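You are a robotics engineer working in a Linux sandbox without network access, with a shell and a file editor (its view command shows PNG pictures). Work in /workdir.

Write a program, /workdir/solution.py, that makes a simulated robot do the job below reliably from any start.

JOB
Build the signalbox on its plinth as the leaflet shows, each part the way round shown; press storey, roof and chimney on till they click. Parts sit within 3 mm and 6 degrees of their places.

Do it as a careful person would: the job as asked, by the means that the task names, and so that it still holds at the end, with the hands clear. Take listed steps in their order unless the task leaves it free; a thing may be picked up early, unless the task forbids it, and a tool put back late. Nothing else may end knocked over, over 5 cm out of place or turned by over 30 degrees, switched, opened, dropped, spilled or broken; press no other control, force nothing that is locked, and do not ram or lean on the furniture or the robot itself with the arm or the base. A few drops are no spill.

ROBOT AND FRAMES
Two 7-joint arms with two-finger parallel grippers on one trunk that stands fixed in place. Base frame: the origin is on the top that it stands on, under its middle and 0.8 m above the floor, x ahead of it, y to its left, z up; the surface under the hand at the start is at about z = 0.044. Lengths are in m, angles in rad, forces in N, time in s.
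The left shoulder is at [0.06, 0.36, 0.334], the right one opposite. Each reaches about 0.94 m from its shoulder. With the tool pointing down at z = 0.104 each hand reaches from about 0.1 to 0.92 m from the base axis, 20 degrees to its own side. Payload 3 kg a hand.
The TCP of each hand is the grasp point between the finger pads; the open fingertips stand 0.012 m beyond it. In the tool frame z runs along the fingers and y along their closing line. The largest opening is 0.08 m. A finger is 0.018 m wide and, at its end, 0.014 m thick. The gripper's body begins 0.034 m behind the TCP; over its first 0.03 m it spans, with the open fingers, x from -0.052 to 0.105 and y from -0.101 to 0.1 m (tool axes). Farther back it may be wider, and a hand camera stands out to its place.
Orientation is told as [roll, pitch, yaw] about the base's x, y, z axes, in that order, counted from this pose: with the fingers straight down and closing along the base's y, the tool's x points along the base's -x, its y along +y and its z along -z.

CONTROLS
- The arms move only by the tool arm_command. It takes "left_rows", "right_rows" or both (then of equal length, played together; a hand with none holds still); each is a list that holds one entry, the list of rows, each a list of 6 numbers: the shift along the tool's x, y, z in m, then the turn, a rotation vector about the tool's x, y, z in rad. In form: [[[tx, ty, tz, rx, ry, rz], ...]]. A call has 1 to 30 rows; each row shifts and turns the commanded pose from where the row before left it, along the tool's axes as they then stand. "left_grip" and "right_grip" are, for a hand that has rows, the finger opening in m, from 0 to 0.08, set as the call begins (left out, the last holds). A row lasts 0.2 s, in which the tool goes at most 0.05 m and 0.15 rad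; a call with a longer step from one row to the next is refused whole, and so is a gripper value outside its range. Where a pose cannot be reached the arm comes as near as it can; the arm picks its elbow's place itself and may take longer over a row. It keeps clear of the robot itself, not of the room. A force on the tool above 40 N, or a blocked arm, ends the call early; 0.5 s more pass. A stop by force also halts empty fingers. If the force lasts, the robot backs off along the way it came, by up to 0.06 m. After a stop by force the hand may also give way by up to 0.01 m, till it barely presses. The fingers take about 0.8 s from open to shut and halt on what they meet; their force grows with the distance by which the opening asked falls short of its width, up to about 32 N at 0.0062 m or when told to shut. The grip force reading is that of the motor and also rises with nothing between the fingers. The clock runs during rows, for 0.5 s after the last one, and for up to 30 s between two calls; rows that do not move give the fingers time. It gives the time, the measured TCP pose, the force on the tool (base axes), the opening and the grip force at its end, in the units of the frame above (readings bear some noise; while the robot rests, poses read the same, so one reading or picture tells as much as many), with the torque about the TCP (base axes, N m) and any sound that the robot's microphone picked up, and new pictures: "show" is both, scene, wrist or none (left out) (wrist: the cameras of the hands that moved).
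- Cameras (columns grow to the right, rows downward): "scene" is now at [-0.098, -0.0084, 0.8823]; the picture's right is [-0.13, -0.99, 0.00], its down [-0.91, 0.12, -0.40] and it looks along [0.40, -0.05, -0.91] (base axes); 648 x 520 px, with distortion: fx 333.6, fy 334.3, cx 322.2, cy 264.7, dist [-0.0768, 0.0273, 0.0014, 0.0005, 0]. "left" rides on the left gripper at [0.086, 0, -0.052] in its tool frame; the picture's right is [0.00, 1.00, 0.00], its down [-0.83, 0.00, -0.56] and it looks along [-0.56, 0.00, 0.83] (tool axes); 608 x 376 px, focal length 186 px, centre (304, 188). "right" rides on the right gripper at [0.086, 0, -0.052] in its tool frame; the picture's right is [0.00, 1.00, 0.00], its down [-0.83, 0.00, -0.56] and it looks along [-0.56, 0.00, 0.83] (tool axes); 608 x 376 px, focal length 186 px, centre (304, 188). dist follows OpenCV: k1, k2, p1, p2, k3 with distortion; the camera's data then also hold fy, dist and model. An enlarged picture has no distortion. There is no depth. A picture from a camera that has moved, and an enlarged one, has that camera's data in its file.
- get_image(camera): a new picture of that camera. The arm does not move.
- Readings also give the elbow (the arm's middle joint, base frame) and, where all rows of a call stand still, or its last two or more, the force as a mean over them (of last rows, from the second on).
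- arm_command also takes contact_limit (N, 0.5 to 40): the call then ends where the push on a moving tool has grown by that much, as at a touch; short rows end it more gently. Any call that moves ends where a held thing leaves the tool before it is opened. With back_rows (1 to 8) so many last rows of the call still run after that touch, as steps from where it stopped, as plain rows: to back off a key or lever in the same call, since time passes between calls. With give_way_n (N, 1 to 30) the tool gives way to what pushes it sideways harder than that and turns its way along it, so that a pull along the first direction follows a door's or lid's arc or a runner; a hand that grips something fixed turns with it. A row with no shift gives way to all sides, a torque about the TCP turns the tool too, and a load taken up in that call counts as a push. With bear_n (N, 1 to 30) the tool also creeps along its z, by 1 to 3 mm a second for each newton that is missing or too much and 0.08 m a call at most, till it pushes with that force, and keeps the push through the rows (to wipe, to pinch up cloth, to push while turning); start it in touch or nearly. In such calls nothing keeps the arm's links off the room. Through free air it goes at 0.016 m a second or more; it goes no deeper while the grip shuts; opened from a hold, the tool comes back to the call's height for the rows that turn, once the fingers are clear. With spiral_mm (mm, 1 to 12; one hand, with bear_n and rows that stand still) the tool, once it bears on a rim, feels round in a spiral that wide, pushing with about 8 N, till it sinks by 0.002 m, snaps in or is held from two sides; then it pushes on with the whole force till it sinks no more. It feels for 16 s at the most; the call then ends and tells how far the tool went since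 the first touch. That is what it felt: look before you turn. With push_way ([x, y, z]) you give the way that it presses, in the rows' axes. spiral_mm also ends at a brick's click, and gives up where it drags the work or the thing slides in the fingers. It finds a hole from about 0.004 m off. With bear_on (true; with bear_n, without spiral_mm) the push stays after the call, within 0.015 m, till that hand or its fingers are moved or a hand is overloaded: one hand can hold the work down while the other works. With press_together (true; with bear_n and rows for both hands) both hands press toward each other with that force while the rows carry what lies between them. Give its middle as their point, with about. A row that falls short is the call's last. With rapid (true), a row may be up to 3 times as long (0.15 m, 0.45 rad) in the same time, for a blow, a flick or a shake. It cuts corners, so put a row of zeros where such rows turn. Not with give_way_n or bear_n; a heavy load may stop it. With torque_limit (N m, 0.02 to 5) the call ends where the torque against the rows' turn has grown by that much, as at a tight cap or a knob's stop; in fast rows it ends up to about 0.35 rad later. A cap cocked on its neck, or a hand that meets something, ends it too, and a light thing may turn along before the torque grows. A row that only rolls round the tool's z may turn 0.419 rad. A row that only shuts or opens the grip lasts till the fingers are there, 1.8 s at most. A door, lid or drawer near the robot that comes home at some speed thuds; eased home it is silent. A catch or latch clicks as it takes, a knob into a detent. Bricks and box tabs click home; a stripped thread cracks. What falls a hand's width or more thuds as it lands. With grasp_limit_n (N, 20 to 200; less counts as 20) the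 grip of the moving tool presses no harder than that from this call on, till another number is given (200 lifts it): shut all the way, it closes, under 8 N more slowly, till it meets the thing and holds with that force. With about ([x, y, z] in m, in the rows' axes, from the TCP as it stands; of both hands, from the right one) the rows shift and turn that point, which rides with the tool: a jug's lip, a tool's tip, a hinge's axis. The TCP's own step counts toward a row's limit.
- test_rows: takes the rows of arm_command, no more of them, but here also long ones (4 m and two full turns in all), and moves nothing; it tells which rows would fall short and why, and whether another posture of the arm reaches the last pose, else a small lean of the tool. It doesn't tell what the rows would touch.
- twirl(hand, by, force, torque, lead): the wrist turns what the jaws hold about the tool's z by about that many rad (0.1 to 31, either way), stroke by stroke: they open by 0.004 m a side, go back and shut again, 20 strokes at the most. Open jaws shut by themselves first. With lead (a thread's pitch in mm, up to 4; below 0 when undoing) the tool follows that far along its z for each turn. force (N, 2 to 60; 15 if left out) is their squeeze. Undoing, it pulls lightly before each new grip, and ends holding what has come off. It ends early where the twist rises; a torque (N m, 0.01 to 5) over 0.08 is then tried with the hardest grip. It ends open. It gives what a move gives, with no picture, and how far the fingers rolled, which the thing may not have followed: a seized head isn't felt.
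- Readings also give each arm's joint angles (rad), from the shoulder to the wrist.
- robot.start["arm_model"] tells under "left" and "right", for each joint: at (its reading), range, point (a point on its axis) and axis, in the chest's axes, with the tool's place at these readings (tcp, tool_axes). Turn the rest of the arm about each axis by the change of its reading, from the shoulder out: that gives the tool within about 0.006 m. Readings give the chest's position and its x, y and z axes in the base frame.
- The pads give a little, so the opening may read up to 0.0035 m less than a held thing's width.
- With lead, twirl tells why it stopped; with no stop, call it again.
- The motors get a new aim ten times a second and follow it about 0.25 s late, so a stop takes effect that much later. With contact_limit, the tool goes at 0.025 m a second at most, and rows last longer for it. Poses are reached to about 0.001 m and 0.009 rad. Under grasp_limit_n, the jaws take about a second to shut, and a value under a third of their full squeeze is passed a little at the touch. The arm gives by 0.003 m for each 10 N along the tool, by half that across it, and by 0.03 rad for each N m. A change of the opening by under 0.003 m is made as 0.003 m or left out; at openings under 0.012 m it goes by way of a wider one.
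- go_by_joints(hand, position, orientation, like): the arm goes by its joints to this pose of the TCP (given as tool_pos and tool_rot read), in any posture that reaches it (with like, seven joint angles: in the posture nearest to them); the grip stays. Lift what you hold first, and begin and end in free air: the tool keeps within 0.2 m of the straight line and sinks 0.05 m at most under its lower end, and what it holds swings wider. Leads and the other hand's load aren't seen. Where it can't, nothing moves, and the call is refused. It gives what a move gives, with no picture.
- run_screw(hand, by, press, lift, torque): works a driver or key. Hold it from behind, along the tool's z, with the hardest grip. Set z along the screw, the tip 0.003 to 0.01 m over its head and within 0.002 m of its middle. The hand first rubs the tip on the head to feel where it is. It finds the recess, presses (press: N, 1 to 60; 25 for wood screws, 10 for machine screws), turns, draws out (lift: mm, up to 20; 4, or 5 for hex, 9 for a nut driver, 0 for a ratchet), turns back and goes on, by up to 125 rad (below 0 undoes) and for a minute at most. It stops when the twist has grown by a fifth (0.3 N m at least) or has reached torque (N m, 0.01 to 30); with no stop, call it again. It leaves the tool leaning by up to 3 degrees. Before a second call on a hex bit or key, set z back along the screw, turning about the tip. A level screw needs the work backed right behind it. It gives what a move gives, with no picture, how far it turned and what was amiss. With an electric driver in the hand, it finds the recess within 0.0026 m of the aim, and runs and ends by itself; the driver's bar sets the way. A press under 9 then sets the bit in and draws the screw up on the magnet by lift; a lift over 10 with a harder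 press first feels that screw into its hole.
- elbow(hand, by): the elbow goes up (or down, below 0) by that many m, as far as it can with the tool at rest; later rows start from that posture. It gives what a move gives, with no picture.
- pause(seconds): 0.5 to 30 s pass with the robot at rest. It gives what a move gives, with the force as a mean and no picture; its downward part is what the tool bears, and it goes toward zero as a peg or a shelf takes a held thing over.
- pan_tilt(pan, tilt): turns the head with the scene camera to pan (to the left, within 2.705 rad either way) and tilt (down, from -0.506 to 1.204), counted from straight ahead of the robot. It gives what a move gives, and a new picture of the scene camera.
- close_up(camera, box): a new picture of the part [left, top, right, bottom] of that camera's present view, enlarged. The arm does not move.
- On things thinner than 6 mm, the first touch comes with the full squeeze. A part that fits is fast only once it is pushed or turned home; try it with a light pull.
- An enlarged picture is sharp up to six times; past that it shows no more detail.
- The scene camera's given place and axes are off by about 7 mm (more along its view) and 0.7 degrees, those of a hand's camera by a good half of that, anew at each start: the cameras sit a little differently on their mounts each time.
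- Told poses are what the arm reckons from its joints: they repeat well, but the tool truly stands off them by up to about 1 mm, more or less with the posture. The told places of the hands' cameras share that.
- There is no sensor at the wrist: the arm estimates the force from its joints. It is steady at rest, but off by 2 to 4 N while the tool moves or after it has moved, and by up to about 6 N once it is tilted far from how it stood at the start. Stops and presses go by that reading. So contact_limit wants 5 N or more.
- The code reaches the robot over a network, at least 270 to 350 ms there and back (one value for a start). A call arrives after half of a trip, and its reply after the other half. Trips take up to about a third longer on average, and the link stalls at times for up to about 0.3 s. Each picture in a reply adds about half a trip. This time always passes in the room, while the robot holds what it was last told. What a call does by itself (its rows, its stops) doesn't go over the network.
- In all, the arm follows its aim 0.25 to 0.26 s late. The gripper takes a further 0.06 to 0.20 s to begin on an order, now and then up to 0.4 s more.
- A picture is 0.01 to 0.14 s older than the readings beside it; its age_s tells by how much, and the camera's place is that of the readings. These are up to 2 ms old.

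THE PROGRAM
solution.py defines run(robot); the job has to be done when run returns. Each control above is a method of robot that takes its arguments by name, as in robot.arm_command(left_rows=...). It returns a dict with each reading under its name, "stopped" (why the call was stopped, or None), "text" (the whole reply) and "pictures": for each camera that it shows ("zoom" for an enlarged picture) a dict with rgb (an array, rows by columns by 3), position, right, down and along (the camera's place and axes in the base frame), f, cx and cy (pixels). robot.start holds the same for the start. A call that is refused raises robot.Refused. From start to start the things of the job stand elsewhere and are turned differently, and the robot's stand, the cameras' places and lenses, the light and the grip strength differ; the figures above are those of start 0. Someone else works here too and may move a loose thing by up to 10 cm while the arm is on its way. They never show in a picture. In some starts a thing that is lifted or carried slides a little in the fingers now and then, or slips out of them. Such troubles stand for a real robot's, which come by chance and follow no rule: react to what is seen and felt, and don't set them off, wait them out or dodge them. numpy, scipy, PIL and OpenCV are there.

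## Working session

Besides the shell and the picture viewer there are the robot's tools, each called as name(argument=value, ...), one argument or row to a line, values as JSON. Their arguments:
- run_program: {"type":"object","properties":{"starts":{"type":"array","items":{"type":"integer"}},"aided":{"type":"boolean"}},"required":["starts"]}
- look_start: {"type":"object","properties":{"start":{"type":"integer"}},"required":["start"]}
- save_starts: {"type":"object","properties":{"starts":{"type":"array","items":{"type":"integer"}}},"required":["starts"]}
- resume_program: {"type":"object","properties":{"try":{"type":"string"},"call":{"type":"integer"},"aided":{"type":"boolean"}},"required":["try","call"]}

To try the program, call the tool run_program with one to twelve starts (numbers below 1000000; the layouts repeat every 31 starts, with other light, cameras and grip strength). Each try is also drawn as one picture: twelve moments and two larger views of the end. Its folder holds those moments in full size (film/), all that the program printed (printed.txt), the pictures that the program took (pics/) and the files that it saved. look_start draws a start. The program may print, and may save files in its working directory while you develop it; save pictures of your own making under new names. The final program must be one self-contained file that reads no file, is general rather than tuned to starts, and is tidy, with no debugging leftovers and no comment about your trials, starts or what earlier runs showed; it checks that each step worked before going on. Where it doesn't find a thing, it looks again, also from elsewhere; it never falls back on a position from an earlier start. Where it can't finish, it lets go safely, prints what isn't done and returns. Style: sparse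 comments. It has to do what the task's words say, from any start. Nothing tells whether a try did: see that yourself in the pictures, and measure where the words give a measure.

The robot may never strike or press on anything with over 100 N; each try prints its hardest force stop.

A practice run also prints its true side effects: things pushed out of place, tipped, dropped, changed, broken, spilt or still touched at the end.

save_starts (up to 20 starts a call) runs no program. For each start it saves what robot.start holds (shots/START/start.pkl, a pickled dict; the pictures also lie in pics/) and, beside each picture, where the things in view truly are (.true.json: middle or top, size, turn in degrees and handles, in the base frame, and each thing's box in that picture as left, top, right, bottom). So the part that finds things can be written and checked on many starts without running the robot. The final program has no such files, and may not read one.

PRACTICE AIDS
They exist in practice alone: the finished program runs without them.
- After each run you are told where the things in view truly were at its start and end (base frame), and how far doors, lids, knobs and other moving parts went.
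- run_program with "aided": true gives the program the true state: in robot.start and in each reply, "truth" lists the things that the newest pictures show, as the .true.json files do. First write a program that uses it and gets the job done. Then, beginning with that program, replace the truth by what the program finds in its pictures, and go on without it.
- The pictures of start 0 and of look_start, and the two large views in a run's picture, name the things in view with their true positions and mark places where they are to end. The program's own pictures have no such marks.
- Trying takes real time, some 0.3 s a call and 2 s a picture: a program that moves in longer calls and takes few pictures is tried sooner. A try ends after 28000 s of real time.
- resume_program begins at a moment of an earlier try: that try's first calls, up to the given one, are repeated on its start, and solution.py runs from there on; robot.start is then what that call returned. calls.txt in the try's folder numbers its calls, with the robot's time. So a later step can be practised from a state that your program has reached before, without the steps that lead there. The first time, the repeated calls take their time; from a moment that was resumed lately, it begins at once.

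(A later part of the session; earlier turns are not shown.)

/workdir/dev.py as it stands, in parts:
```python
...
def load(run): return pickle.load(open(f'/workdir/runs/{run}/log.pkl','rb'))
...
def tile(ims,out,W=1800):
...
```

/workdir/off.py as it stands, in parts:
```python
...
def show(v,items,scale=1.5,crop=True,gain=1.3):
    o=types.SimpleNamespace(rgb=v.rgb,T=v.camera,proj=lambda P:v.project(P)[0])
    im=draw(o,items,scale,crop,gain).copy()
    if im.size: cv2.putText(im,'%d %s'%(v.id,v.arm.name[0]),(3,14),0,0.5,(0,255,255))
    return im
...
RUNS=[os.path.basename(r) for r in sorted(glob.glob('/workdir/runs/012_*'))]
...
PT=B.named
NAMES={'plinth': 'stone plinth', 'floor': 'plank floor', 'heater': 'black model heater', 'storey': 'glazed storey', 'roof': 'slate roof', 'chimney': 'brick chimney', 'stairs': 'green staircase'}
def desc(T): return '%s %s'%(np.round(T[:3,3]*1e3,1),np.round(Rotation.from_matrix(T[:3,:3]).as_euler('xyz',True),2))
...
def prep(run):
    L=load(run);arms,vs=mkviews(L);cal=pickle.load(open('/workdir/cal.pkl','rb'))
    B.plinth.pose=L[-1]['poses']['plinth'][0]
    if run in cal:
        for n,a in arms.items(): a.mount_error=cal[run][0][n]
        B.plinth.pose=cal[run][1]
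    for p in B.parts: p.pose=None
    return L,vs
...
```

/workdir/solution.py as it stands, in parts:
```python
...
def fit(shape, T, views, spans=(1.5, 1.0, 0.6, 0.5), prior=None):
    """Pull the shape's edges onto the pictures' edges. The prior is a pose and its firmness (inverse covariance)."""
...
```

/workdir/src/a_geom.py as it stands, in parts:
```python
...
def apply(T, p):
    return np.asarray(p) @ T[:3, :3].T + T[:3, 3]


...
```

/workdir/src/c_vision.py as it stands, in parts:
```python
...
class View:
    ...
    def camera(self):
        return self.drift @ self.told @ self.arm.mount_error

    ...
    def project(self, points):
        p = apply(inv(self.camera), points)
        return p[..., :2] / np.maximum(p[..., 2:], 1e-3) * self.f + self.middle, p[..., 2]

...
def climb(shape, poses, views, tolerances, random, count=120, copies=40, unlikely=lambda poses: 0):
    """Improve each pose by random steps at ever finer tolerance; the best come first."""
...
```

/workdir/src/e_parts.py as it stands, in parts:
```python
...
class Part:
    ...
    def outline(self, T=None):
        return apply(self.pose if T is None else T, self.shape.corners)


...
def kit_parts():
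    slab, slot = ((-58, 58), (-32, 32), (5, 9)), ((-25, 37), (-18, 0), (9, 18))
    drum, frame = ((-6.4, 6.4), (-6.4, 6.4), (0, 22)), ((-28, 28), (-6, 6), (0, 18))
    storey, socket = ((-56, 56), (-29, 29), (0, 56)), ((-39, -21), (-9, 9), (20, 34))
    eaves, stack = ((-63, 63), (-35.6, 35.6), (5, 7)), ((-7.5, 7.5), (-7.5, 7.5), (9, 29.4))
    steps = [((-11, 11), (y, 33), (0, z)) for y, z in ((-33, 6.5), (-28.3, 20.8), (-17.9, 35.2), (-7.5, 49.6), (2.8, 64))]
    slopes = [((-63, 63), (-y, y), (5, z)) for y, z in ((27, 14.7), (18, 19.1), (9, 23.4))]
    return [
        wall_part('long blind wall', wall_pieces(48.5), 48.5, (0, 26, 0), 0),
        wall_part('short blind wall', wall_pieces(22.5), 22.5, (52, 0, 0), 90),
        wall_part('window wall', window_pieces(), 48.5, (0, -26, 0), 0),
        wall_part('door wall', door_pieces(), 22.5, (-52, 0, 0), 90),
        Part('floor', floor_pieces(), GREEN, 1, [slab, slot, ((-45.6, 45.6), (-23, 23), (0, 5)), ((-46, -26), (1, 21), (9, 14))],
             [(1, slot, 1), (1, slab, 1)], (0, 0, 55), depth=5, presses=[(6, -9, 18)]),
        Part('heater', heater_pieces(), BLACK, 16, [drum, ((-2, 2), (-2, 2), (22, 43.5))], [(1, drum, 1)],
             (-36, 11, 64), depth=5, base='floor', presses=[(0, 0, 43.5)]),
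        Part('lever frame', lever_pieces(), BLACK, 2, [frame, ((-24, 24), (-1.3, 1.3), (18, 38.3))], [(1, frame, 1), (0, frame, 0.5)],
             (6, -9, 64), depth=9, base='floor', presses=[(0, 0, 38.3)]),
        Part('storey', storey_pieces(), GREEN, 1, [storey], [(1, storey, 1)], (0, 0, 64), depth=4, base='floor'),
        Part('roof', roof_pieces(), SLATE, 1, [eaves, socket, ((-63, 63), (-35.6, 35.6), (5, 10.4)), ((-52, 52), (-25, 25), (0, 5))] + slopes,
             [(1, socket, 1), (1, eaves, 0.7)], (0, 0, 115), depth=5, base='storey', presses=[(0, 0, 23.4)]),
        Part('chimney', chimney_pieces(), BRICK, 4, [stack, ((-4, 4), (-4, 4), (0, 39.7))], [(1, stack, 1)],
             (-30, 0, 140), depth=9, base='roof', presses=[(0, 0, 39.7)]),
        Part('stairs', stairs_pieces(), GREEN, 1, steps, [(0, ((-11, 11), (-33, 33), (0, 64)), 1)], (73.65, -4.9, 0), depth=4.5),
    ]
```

```bash
cd /workdir && cat dev.py | head -70; cat summ.py; python3 summ.py | head -50
```

```text
import pickle,sys,os
exec(open('/workdir/src/a_geom.py').read())
np.set_printoptions(precision=3,suppress=True,linewidth=160)
def load(run): return pickle.load(open(f'/workdir/runs/{run}/log.pkl','rb'))
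class V:
    def __init__(s,l):
        p=l['pic'];s.l=l;s.hand=l['cam'];s.rgb=p['rgb'];s.f=p['f'];s.c=np.array([p['cx'],p['cy']])-HALF
        C=np.eye(4);C[:3,:3]=Rotation.from_matrix(np.c_[p['right'],p['down'],p['along']]).as_matrix();C[:3,3]=p['position'];s.told=C
        s.img=cv2.GaussianBlur(np.sqrt(s.rgb.astype(np.float32)/255+0.01),(0,0),0.8);s.fix=np.eye(4)
    @property
    def T(s): return s.told@s.fix
    def proj(s,P):
        q=apply(inv(s.T),P);return q[:,:2]/q[:,2:]*s.f+s.c
    def ray(s,uv): return s.T[:3,:3]@np.r_[(np.array(uv)-s.c)/s.f,1]
HALF=0.5
def visible(sh,T,v): return sh.edges_seen(apply(inv(T),v.T[:3,3]))
def draw(v,items,scale=2,crop=True,gain=1.4,margin=25):
    im=cv2.resize(np.clip(255*(v.rgb[...,::-1]/255.)**(1/gain),0,255).astype(np.uint8),None,fx=scale,fy=scale,interpolation=cv2.INTER_CUBIC)
    allp=[]
    for sh,T in items:
        ok=visible(sh,T,v);uv=(v.proj(apply(T,sh.points[ok]))+0.5)*scale-0.5;allp.append(uv)
        for u in uv:
            if abs(u).max()<1e4: cv2.circle(im,(int(u[0]*16),int(u[1]*16)),14,(255,255,0),-1,cv2.LINE_AA,4)
    if crop:
        a=np.vstack(allp);lo=np.clip(a.min(0)-margin,0,None).astype(int);hi=(a.max(0)+margin).astype(int)
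        im=im[lo[1]:hi[1],lo[0]:hi[0]]
    return im
def tile(ims,out,W=1800):
    rows=[[]];w=0
    for i in ims:
        if i.size==0: continue
        if w+i.shape[1]>W and rows[-1]: rows.append([]);w=0
        rows[-1].append(i);w+=i.shape[1]
    Wm=max(sum(i.shape[1] for i in r) for r in rows)
    M=np.zeros((sum(max(i.shape[0] for i in r) for r in rows),Wm,3),np.uint8);y=0
    for r in rows:
        x=0
        for i in r: M[y:y+i.shape[0],x:x+i.shape[1]]=i;x+=i.shape[1]
        y+=max(i.shape[0] for i in r)
    cv2.imwrite(out,M)
def match(v,P,D,R):
    u=v.proj(P);t=unit(v.proj(P+D*1e-4)-u);n=np.c_[-t[:,1],t[:,0]]
    s=np.arange(-R-2,R+2.01,1.0)
    g=u[:,None,None]+s[None,:,None,None]*n[:,None,None]+np.array([-3,-1.5,0,1.5,3])[None,None,:,None]*t[:,None,None]
    g=g.reshape(len(P),-1,2).astype(np.float32)
    pr=cv2.remap(v.img,g[...,0],g[...,1],cv2.INTER_LINEAR,borderMode=cv2.BORDER_REPLICATE).reshape(len(P),len(s),5,3).mean(2)
    e=np.linalg.norm(pr[:,2:]-pr[:,:-2],axis=2);s=s[1:-1]
    pk=(e[:,1:-1]>=e[:,:-2])&(e[:,1:-1]>e[:,2:])
    sc=np.where(pk,np.minimum(e[:,1:-1],0.12)*np.exp(-0.5*(s[1:-1]/(0.55*R))**2),0)
    k=sc.argmax(1)+1;i=np.arange(len(P))
    a,b,c=e[i,k-1],e[i,k],e[i,k+1]
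    off=s[k]+np.clip(0.5*(a-c)/np.minimum(a-2*b+c,-1e-9),-.5,.5)
    w=np.clip((b-0.012)/0.04,0,1)*(sc.max(1)>0)*(u>3).all(1)*(u<np.array(v.rgb.shape[1::-1])-4).all(1)
    return u+off[:,None]*n,n,w
def bundle(make,par,free,T,views,Rs,calib=(),jitter=0,verbose=True,prior=1.0):
    """make(par)->pieces. Fits pose, free params, camera fixes, optional per-view jitter."""
    par=dict(par);hands=list(calib)
    for R in Rs:
        pcs=make(par);sh=Shape(pcs,2.0)
        # derivative of edge points wrt params through the corners of their pieces
        dP=[]
        if free:
            V0=[p[0] for p in pcs]
            own=np.zeros(len(sh.points),int);ia=own.copy();ib=own.copy();fr=np.zeros(len(own));best=np.full(len(own),1e9)
            Pm=sh.points/MM
            for k,vv in enumerate(V0):
                near=np.where(((Pm>=vv.min(0)-1e-4)&(Pm<=vv.max(0)+1e-4)).all(1))[0]
                for i,j in itertools.combinations(range(len(vv)),2):
                    r=vv[j]-vv[i];L2=r@r
                    if L2<1e-12 or not len(near): continue
import json,pickle,glob,collections,os
import numpy as np
rows=collections.defaultdict(list)
for s in range(31):
    if not os.path.exists(f'shots/{s}'): continue
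    d=pickle.load(open(f'shots/{s}/start.pkl','rb'))
    p=d['pictures']['scene']
    print(s,p['position'],p['along'],p['f'],p['rgb'].shape,d.get('head pan, tilt'),d['left_tool_pos'],d['right_tool_pos'],d['pictures']['left']['f'],d['pictures']['left']['rgb'].shape)
    for t in json.load(open(f'shots/{s}/pics/000_scene.true.json'))['things']:
        if 'size' in t: rows[t['name']].append((s,t['centre'],t['size'],t['yaw'],t['tilt'],t['foot_top_z']))
for k,v in rows.items():
    print(k)
    for r in v: print('  ',*r)
0 [-0.098  -0.0084  0.8823] [ 0.4004 -0.0542 -0.9147] 333.6 (520, 648, 3) [-0.134, 1.155] [0.4231, 0.2375, 0.3395] [0.625, -0.2478, 0.294] 186.2 (376, 608, 3)
1 [-0.1014 -0.1056  1.0208] [ 0.4929  0.032  -0.8695] 608.8 (520, 648, 3) None [0.438, 0.2082, 0.3649] [0.6179, -0.2873, 0.3528] 186.2 (376, 608, 3)
2 [-0.0927 -0.0114  0.8871] [ 0.4643 -0.079  -0.8822] 340.4 (520, 648, 3) [-0.169, 1.08] [0.5002, 0.2518, 0.3166] [0.5996, -0.1682, 0.3048] 186.2 (376, 608, 3)
3 [-0.0984 -0.0033  0.8817] [ 0.3943 -0.0212 -0.9187] 319.6 (520, 648, 3) [-0.054, 1.164] [0.423, 0.238, 0.3597] [0.5981, -0.1064, 0.3487] 186.2 (376, 608, 3)
4 [-0.0977 -0.0057  0.8823] [ 0.4028 -0.0369 -0.9145] 286.9 (520, 648, 3) [-0.091, 1.154] [0.4123, 0.2556, 0.2678] [0.6658, -0.1507, 0.2674] 186.2 (376, 608, 3)
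5 [-0.0987 -0.008   0.8817] [ 0.3919 -0.0513 -0.9186] 269.0 (520, 648, 3) [-0.131, 1.164] [0.4613, 0.2625, 0.286] [0.6154, -0.1471, 0.3301] 186.2 (376, 608, 3)
6 [-0.0958  0.0016  0.8837] [ 0.4241  0.0101 -0.9055] 315.8 (520, 648, 3) [0.024, 1.133] [0.4255, 0.3641, 0.3489] [0.482, -0.0613, 0.3577] 186.2 (376, 608, 3)
7 [-0.0958  0.002   0.8836] [ 0.423   0.0131 -0.9061] 351.0 (520, 648, 3) [0.031, 1.134] [0.3955, 0.2813, 0.3039] [0.5071, -0.1213, 0.3516] 186.2 (376, 608, 3)
8 [-0.093  -0.0135  0.8873] [ 0.4629 -0.0938 -0.8814] 356.3 (520, 648, 3) [-0.199, 1.079] [0.4441, 0.1947, 0.3082] [0.6232, -0.2887, 0.2841] 186.2 (376, 608, 3)
9 [-0.0902  0.073   1.0269] [ 0.3836 -0.1009 -0.918 ] 630.3 (520, 648, 3) None [0.5115, 0.1993, 0.3495] [0.5468, -0.2297, 0.2632] 186.2 (376, 608, 3)
10 [-0.0939  0.0013  0.8852] [ 0.4444  0.0086 -0.8958] 320.2 (520, 648, 3) [0.019, 1.11] [0.3891, 0.2901, 0.3472] [0.5534, -0.0832, 0.3238] 186.2 (376, 608, 3)
11 [-9.110e-02 -1.000e-04  8.877e-01] [ 4.781e-01 -6.000e-04 -8.783e-01] 287.3 (520, 648, 3) [-0.002, 1.072] [0.4236, 0.2909, 0.2707] [0.5983, -0.1668, 0.3327] 186.2 (376, 608, 3)
12 [-0.117   0.3469  0.9132] [ 0.4332 -0.3828 -0.816 ] 605.9 (520, 648, 3) None [0.4109, 0.2565, 0.359] [0.5418, -0.1487, 0.2915] 186.2 (376, 608, 3)
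13 [-0.0734 -1.1714  0.3748] [ 0.3208  0.9298 -0.1803] 647.8 (520, 648, 3) None [0.4516, 0.2803, 0.3255] [0.5525, -0.1858, 0.3647] 186.2 (376, 608, 3)
14 [-9.480e-02  5.000e-04  8.844e-01] [ 0.435   0.0034 -0.9004] 311.1 (520, 648, 3) [0.009, 1.121] [0.5018, 0.2482, 0.3066] [0.6214, -0.1883, 0.2577] 186.2 (376, 608, 3)
15 [-0.0962 -0.0019  0.8833] [ 0.4187 -0.0132 -0.908 ] 286.8 (520, 648, 3) [-0.031, 1.138] [0.5221, 0.2029, 0.3024] [0.534, -0.1872, 0.2916] 186.2 (376, 608, 3)
16 [-0.0917 -0.0117  0.8881] [ 0.4758 -0.0819 -0.8757] 332.9 (520, 648, 3) [-0.171, 1.066] [0.4462, 0.258, 0.274] [0.54, -0.156, 0.3069] 186.2 (376, 608, 3)
17 [-0.0893 -0.0031  0.8895] [ 0.4996 -0.0221 -0.8659] 315.1 (520, 648, 3) [-0.044, 1.047] [0.4027, 0.2707, 0.3541] [0.6761, -0.0434, 0.3139] 186.2 (376, 608, 3)
18 [-0.0959 -0.0078  0.884 ] [ 0.4252 -0.0523 -0.9036] 360.6 (520, 648, 3) [-0.122, 1.127] [0.5058, 0.2414, 0.3153] [0.4743, -0.2542, 0.2887] 186.2 (376, 608, 3)
19 [-0.0948  0.0099  0.8851] [ 0.4383  0.0669 -0.8963] 264.8 (520, 648, 3) [0.152, 1.112] [0.3983, 0.2772, 0.2746] [0.629, -0.0964, 0.292] 186.2 (376, 608, 3)
20 [-0.0987  0.0186  0.8836] [ 0.4036  0.1226 -0.9067] 276.2 (520, 648, 3) [0.295, 1.136] [0.364, 0.3722, 0.2885] [0.5689, -0.0606, 0.317] 186.2 (376, 608, 3)
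21 [-0.0953 -0.0036  0.8841] [ 0.4288 -0.0236 -0.9031] 344.6 (520, 648, 3) [-0.056, 1.127] [0.4132, 0.255, 0.3428] [0.6234, -0.1245, 0.3334] 186.2 (376, 608, 3)
22 [-0.0964 -0.0077  0.8836] [ 0.4195 -0.0509 -0.9063] 304.3 (520, 648, 3) [-0.12, 1.134] [0.4899, 0.2302, 0.3547] [0.59, -0.2004, 0.2639] 186.2 (376, 608, 3)
23 [-0.0921  0.0065  0.881 ] [ 0.4427  0.0424 -0.8956] 354.8 (520, 648, 3) [0.096, 1.11] [0.4387, 0.3394, 0.3636] [0.5544, -0.0779, 0.3246] 186.2 (376, 608, 3)
24 [-0.1134 -0.0998  1.0259] [ 0.3979  0.0547 -0.9158] 538.1 (520, 648, 3) None [0.3992, 0.2756, 0.2848] [0.5158, -0.137, 0.3623] 186.2 (376, 608, 3)
25 [-0.2541  0.0251  1.3809] [ 0.3577 -0.0834 -0.9301] 647.8 (520, 648, 3) None [0.417, 0.2481, 0.2981] [0.5723, -0.1933, 0.2602] 186.2 (376, 608, 3)
26 [-9.54e-02 -1.00e-04  8.84e-01] [ 4.280e-01 -4.000e-04 -9.038e-01] 294.1 (520, 648, 3) [0.0, 1.129] [0.4903, 0.2651, 0.2769] [0.6611, -0.219, 0.3057] 186.2 (376, 608, 3)
27 [-0.0769 -0.0738  1.0105] [ 0.3912  0.0293 -0.9198] 572.6 (520, 648, 3) None [0.4869, 0.2252, 0.3415] [0.5078, -0.108, 0.3386] 186.2 (376, 608, 3)
28 [-0.0567  0.023   1.0037] [ 0.3647 -0.0655 -0.9288] 455.4 (520, 648, 3) None [0.4179, 0.3208, 0.3653] [0.5783, -0.1917, 0.3357] 186.2 (376, 608, 3)
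29 [-0.0608 -0.9555  0.3454] [ 0.3085  0.9214 -0.2363] 647.8 (520, 648, 3) None [0.4365, 0.2118, 0.3511] [0.5272, -0.1878, 0.36] 186.2 (376, 608, 3)
30 [-0.1006 -0.0093  0.8804] [ 0.3719 -0.0588 -0.9264] 323.4 (520, 648, 3) [-0.157, 1.185] [0.525, 0.1935, 0.3049] [0.6181, -0.3152, 0.3404] 186.2 (376, 608, 3)
long blind wall
   0 [0.497, 0.26, 0.044] [0.097, 0.004, 0.06] -90.0 0 [0.014, 0.074]
   1 [0.497, 0.21, 0.044] [0.097, 0.004, 0.06] -90.0 0 [0.014, 0.074]
   2 [0.497, 0.26, 0.044] [0.097, 0.004, 0.06] -90.0 0 [0.014, 0.074]
   3 [0.497, 0.26, 0.044] [0.097, 0.004, 0.06] -90.0 0 [0.014, 0.074]
   4 [0.497, 0.26, 0.044] [0.097, 0.004, 0.06] -90.0 0 [0.014, 0.074]
   5 [0.497, 0.26, 0.044] [0.097, 0.004, 0.06] -90.0 0 [0.014, 0.074]
   6 [0.497, 0.31, 0.044] [0.097, 0.004, 0.06] -90.0 0 [0.014, 0.074]
   7 [0.497, 0.26, 0.044] [0.097, 0.004, 0.06] -90.0 0 [0.014, 0.074]
   8 [0.497, 0.21, 0.044] [0.097, 0.004, 0.06] -90.0 0 [0.014, 0.074]
   9 [0.497, 0.26, 0.044] [0.097, 0.004, 0.06] -90.0 0 [0.014, 0.074]
   10 [0.447, 0.31, 0.044] [0.097, 0.004, 0.06] -90.0 0 [0.014, 0.074]
   11 [0.497, 0.26, 0.044] [0.097, 0.004, 0.06] -90.0 0 [0.014, 0.074]
   12 [0.497, 0.26, 0.044] [0.097, 0.004, 0.06] -90.0 0 [0.014, 0.074]
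   13 [0.497, 0.26, 0.044] [0.097, 0.004, 0.06] -90.0 0 [0.014, 0.074]
   14 [0.497, 0.26, 0.044] [0.097, 0.004, 0.06] -90.0 0 [0.014, 0.074]
   15 [0.497, 0.26, 0.044] [0.097, 0.004, 0.06] -90.0 0 [0.014, 0.074]
   16 [0.497, 0.26, 0.044] [0.097, 0.004, 0.06] -90.0 0 [0.014, 0.074]
   17 [0.447, 0.31, 0.044] [0.097, 0.004, 0.06] -90.0 0 [0.014, 0.074]Traceback (most recent call last):
  File "/workdir/summ.py", line 13, in <module>
    for r in v: print('  ',*r)
                ~~~~~^^^^^^^^^
BrokenPipeError: [Errno 32] Broken pipe
```

```bash
cd /workdir && cat > t.py <<'E'
from off import *
TP=pickle.load(open('tp.pkl','rb'))
ims=[]
for run in RUNS:
    L,vs=prep(run)
    for name in ['storey']:
        for v in vs:
            if v.tag==name:
                uv=v.project(PT[name].outline(TP[run,name]))[0];lo=np.clip(uv.min(0)-10,0,None).astype(int);hi=(uv.max(0)+10).astype(int)
                im=np.clip(255*(v.rgb[lo[1]:hi[1],lo[0]:hi[0],::-1]/255.)**(1/1.3),0,255).astype(np.uint8).copy()
                d=v.project(apply(TP[run,name],np.array([[.056,.012,.015]])))[0][0]-lo
                cv2.circle(im,tuple(d.astype(int)),3,(0,0,255),-1);cv2.putText(im,run[-2:],(3,14),0,0.5,(0,255,255))
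                ims.append(im)
tile(ims,'v/a.png',1500)
ims=[]
for run in ['012_start62','012_start70','012_start67']:
    L,vs=prep(run)
    for name in ['heater','lever frame']:
        for v in vs:
            if v.tag==name: ims.append(show(v,[(PT[name].shape,TP[run,name])],1.2))
tile(ims,'v/b.png',1500)
E
python3 t.py
```

```text
(no output)
```

View /workdir/v/a.png

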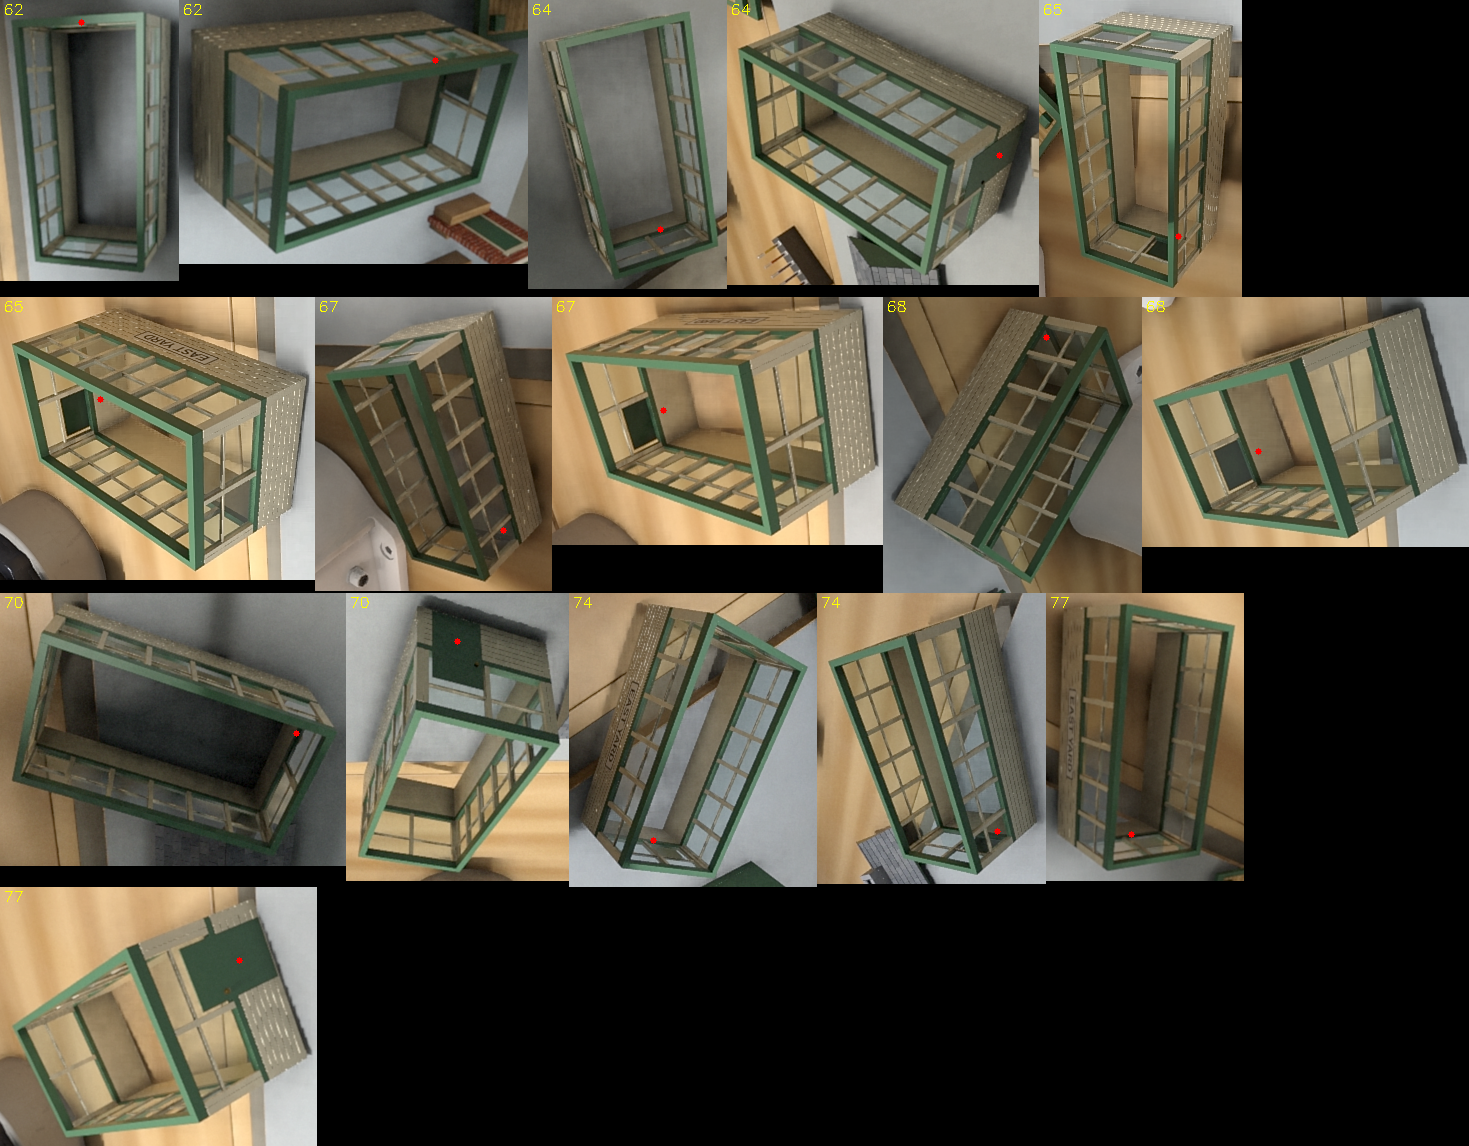

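View /workdir/v/b.png

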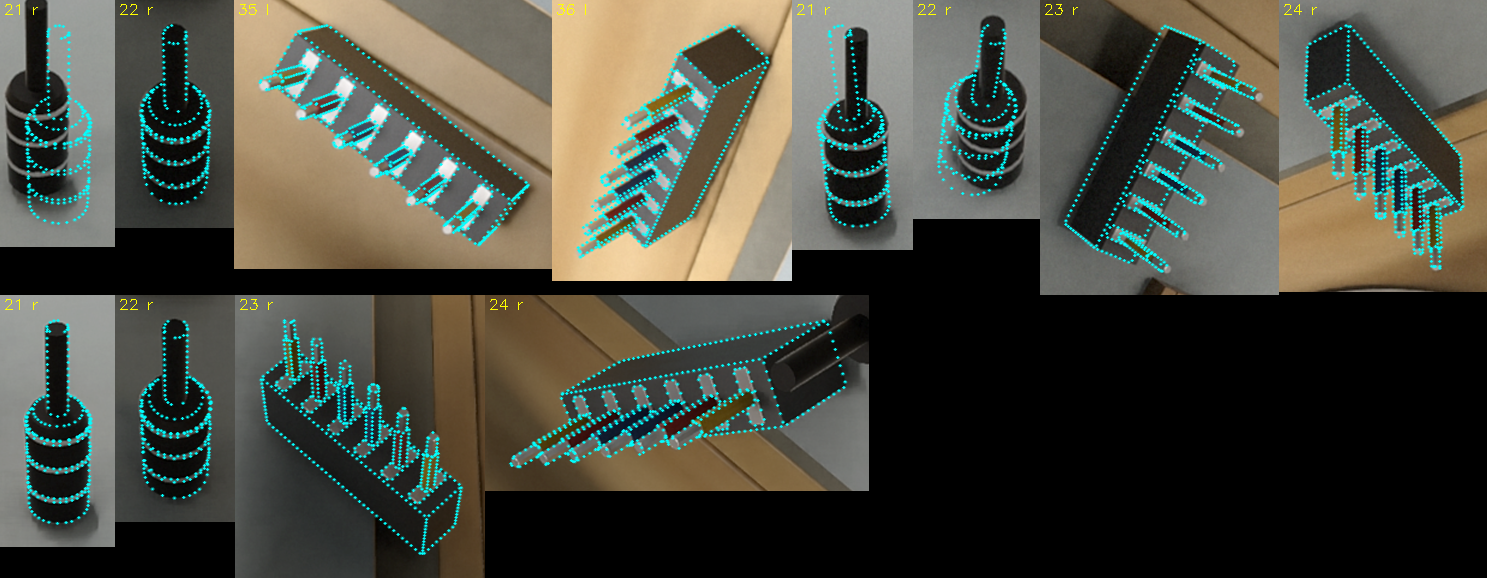

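```bash
cd /workdir && cat > t.py <<'E'
from off import *
TP=pickle.load(open('tp.pkl','rb'))
for run in ['012_start62','012_start70','012_start67']:
    L,vs=prep(run)
    for name in ['heater','lever frame']:
        p=PT[name]
        for v in vs:
            if v.tag==name:
                t=v.l['truth'][NAMES.get(name,name)]
                P,s=climb(p.shape,np.array([TP[run,name]]*6),[v],[.003]*5+[.0015]*5+[.0008]*3,rng,300);f=fit(p.shape,P[0],[v])
                print(run,name,v.id,v.l['t'],t['centre'],t['yaw'],t['tilt'],'| fit',desc(f.pose),round(f.share,2),'cam',v.camera[:3,3],v.camera[:3,2], 'age',v.l['pic'].get('age_s'))
    print({n:desc(a.mount_error) for n,a in {v.arm.name:v.arm for v in vs}.items()})
E
python3 t.py; tail -5 runs/012_start62/printed.txt; ls runs/012_start62
```

```text
012_start62 heater 21 108.9 [0.257, -0.31, 0.036] -90.0 0 | fit [ 254.8 -307.8   15.4] [  -0.2     0.18 -110.65] 0.88 cam [ 0.258 -0.5    0.192] [ 0.001  0.576 -0.817] age 0.033
012_start62 heater 22 117.5 [0.257, -0.31, 0.036] -90.0 0 | fit [ 259.3 -310.8   16.4] [   0.45   -0.39 -112.69] 0.86 cam [ 0.256 -0.167  0.236] [-0.002 -0.346 -0.938] age 0.05
012_start62 lever frame 35 188.9 [0.17, 0.054, 0.02] 85.0 0 | fit [169.   53.9   0.4] [ 0.   -0.33 84.57] 0.87 cam [0.243 0.006 0.255] [-0.493  0.036 -0.869] age 0.047
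012_start62 lever frame 36 192.2 [0.17, 0.054, 0.02] 85.0 0 | fit [169.3  52.2  -0.1] [-0.53  0.33 85.18] 0.71 cam [0.27  0.22  0.179] [-0.219 -0.821 -0.528] age 0.047
{'left': '[ 4.6  2.6 -0.2] [-0.18  0.14 -0.57]', 'right': '[0.8 2.1 5. ] [-0.36  0.16 -0.07]'}
012_start70 heater 21 119.0 [0.257, -0.36, 0.036] -90.0 0 | fit [ 258.6 -358.4   14.6] [   0.01    0.12 -113.64] 0.87 cam [ 0.255 -0.554  0.202] [ 0.003  0.59  -0.807] age 0.052
012_start70 heater 22 131.2 [0.257, -0.36, 0.036] -90.0 0 | fit [ 255.4 -360.2   14.7] [  -0.05   -0.42 -114.01] 0.88 cam [ 0.259 -0.217  0.247] [-0.005 -0.358 -0.934] age 0.045
012_start70 lever frame 23 138.8 [0.216, -0.453, 0.034] 2.0 0 | fit [ 216.  -451.2   15.2] [0.37 0.   2.19] 0.94 cam [ 0.214 -0.602  0.241] [ 0.209  0.655 -0.726] age 0.041
012_start70 lever frame 24 144.7 [0.216, -0.453, 0.034] 2.0 0 | fit [ 214.6 -452.3   13.9] [0.03 0.33 2.38] 0.86 cam [ 0.388 -0.55   0.196] [-0.778  0.451 -0.437] age 0.033
{'left': '[-1.4  2.2  0.6] [-0.67  0.3   0.17]', 'right': '[-1.6 -1.4 -5.8] [0.38 0.09 0.13]'}
012_start67 heater 21 113.1 [0.257, -0.31, 0.036] -90.0 0 | fit [ 256.8 -309.4   15.5] [  0.03   0.28 -88.13] 0.89 cam [ 0.258 -0.506  0.199] [ 0.009  0.585 -0.811] age 0.043
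012_start67 heater 22 121.3 [0.257, -0.31, 0.036] -90.0 0 | fit [ 257.2 -310.1   15.6] [   0.09   -0.31 -114.57] 0.87 cam [ 0.257 -0.162  0.244] [-0.001 -0.355 -0.935] age 0.053
012_start67 lever frame 23 123.8 [0.211, -0.278, 0.034] 135.0 0 | fit [ 211.3 -278.4   15. ] [  0.07   0.21 135.66] 0.87 cam [ 0.211 -0.131  0.242] [-0.01  -0.354 -0.935] age 0.039
012_start67 lever frame 24 130.9 [0.211, -0.278, 0.034] 135.0 0 | fit [ 209.9 -276.8   14.1] [ -0.04  -0.43 135.45] 0.91 cam [ 0.38  -0.376  0.198] [-0.819  0.218 -0.531] age 0.026
{'left': '[-2.6  4.4 -2.7] [-0.66  0.14 -0.  ]', 'right': '[ 0.3  2.3 -4.6] [-0.    0.39  0.09]'}
[20 40s p7] calibrate left 0.865 [428.5  79.7  23.9] [  0.1  -0.1 -90. ]
[34 66s p13] REFUSED go_by_joints it found no way there; nothing moved
[50 96s p19] calibrate right 0.666 [429.3  80.1  25. ] [ -0.   -0.5 -89.4]
[82 161s p29] REFUSED go_by_joints it found no way there; nothing moved
[105 200s p39] end
calls.txt
film
film.png
log.pkl
pics
printed.txt
solution.py
```

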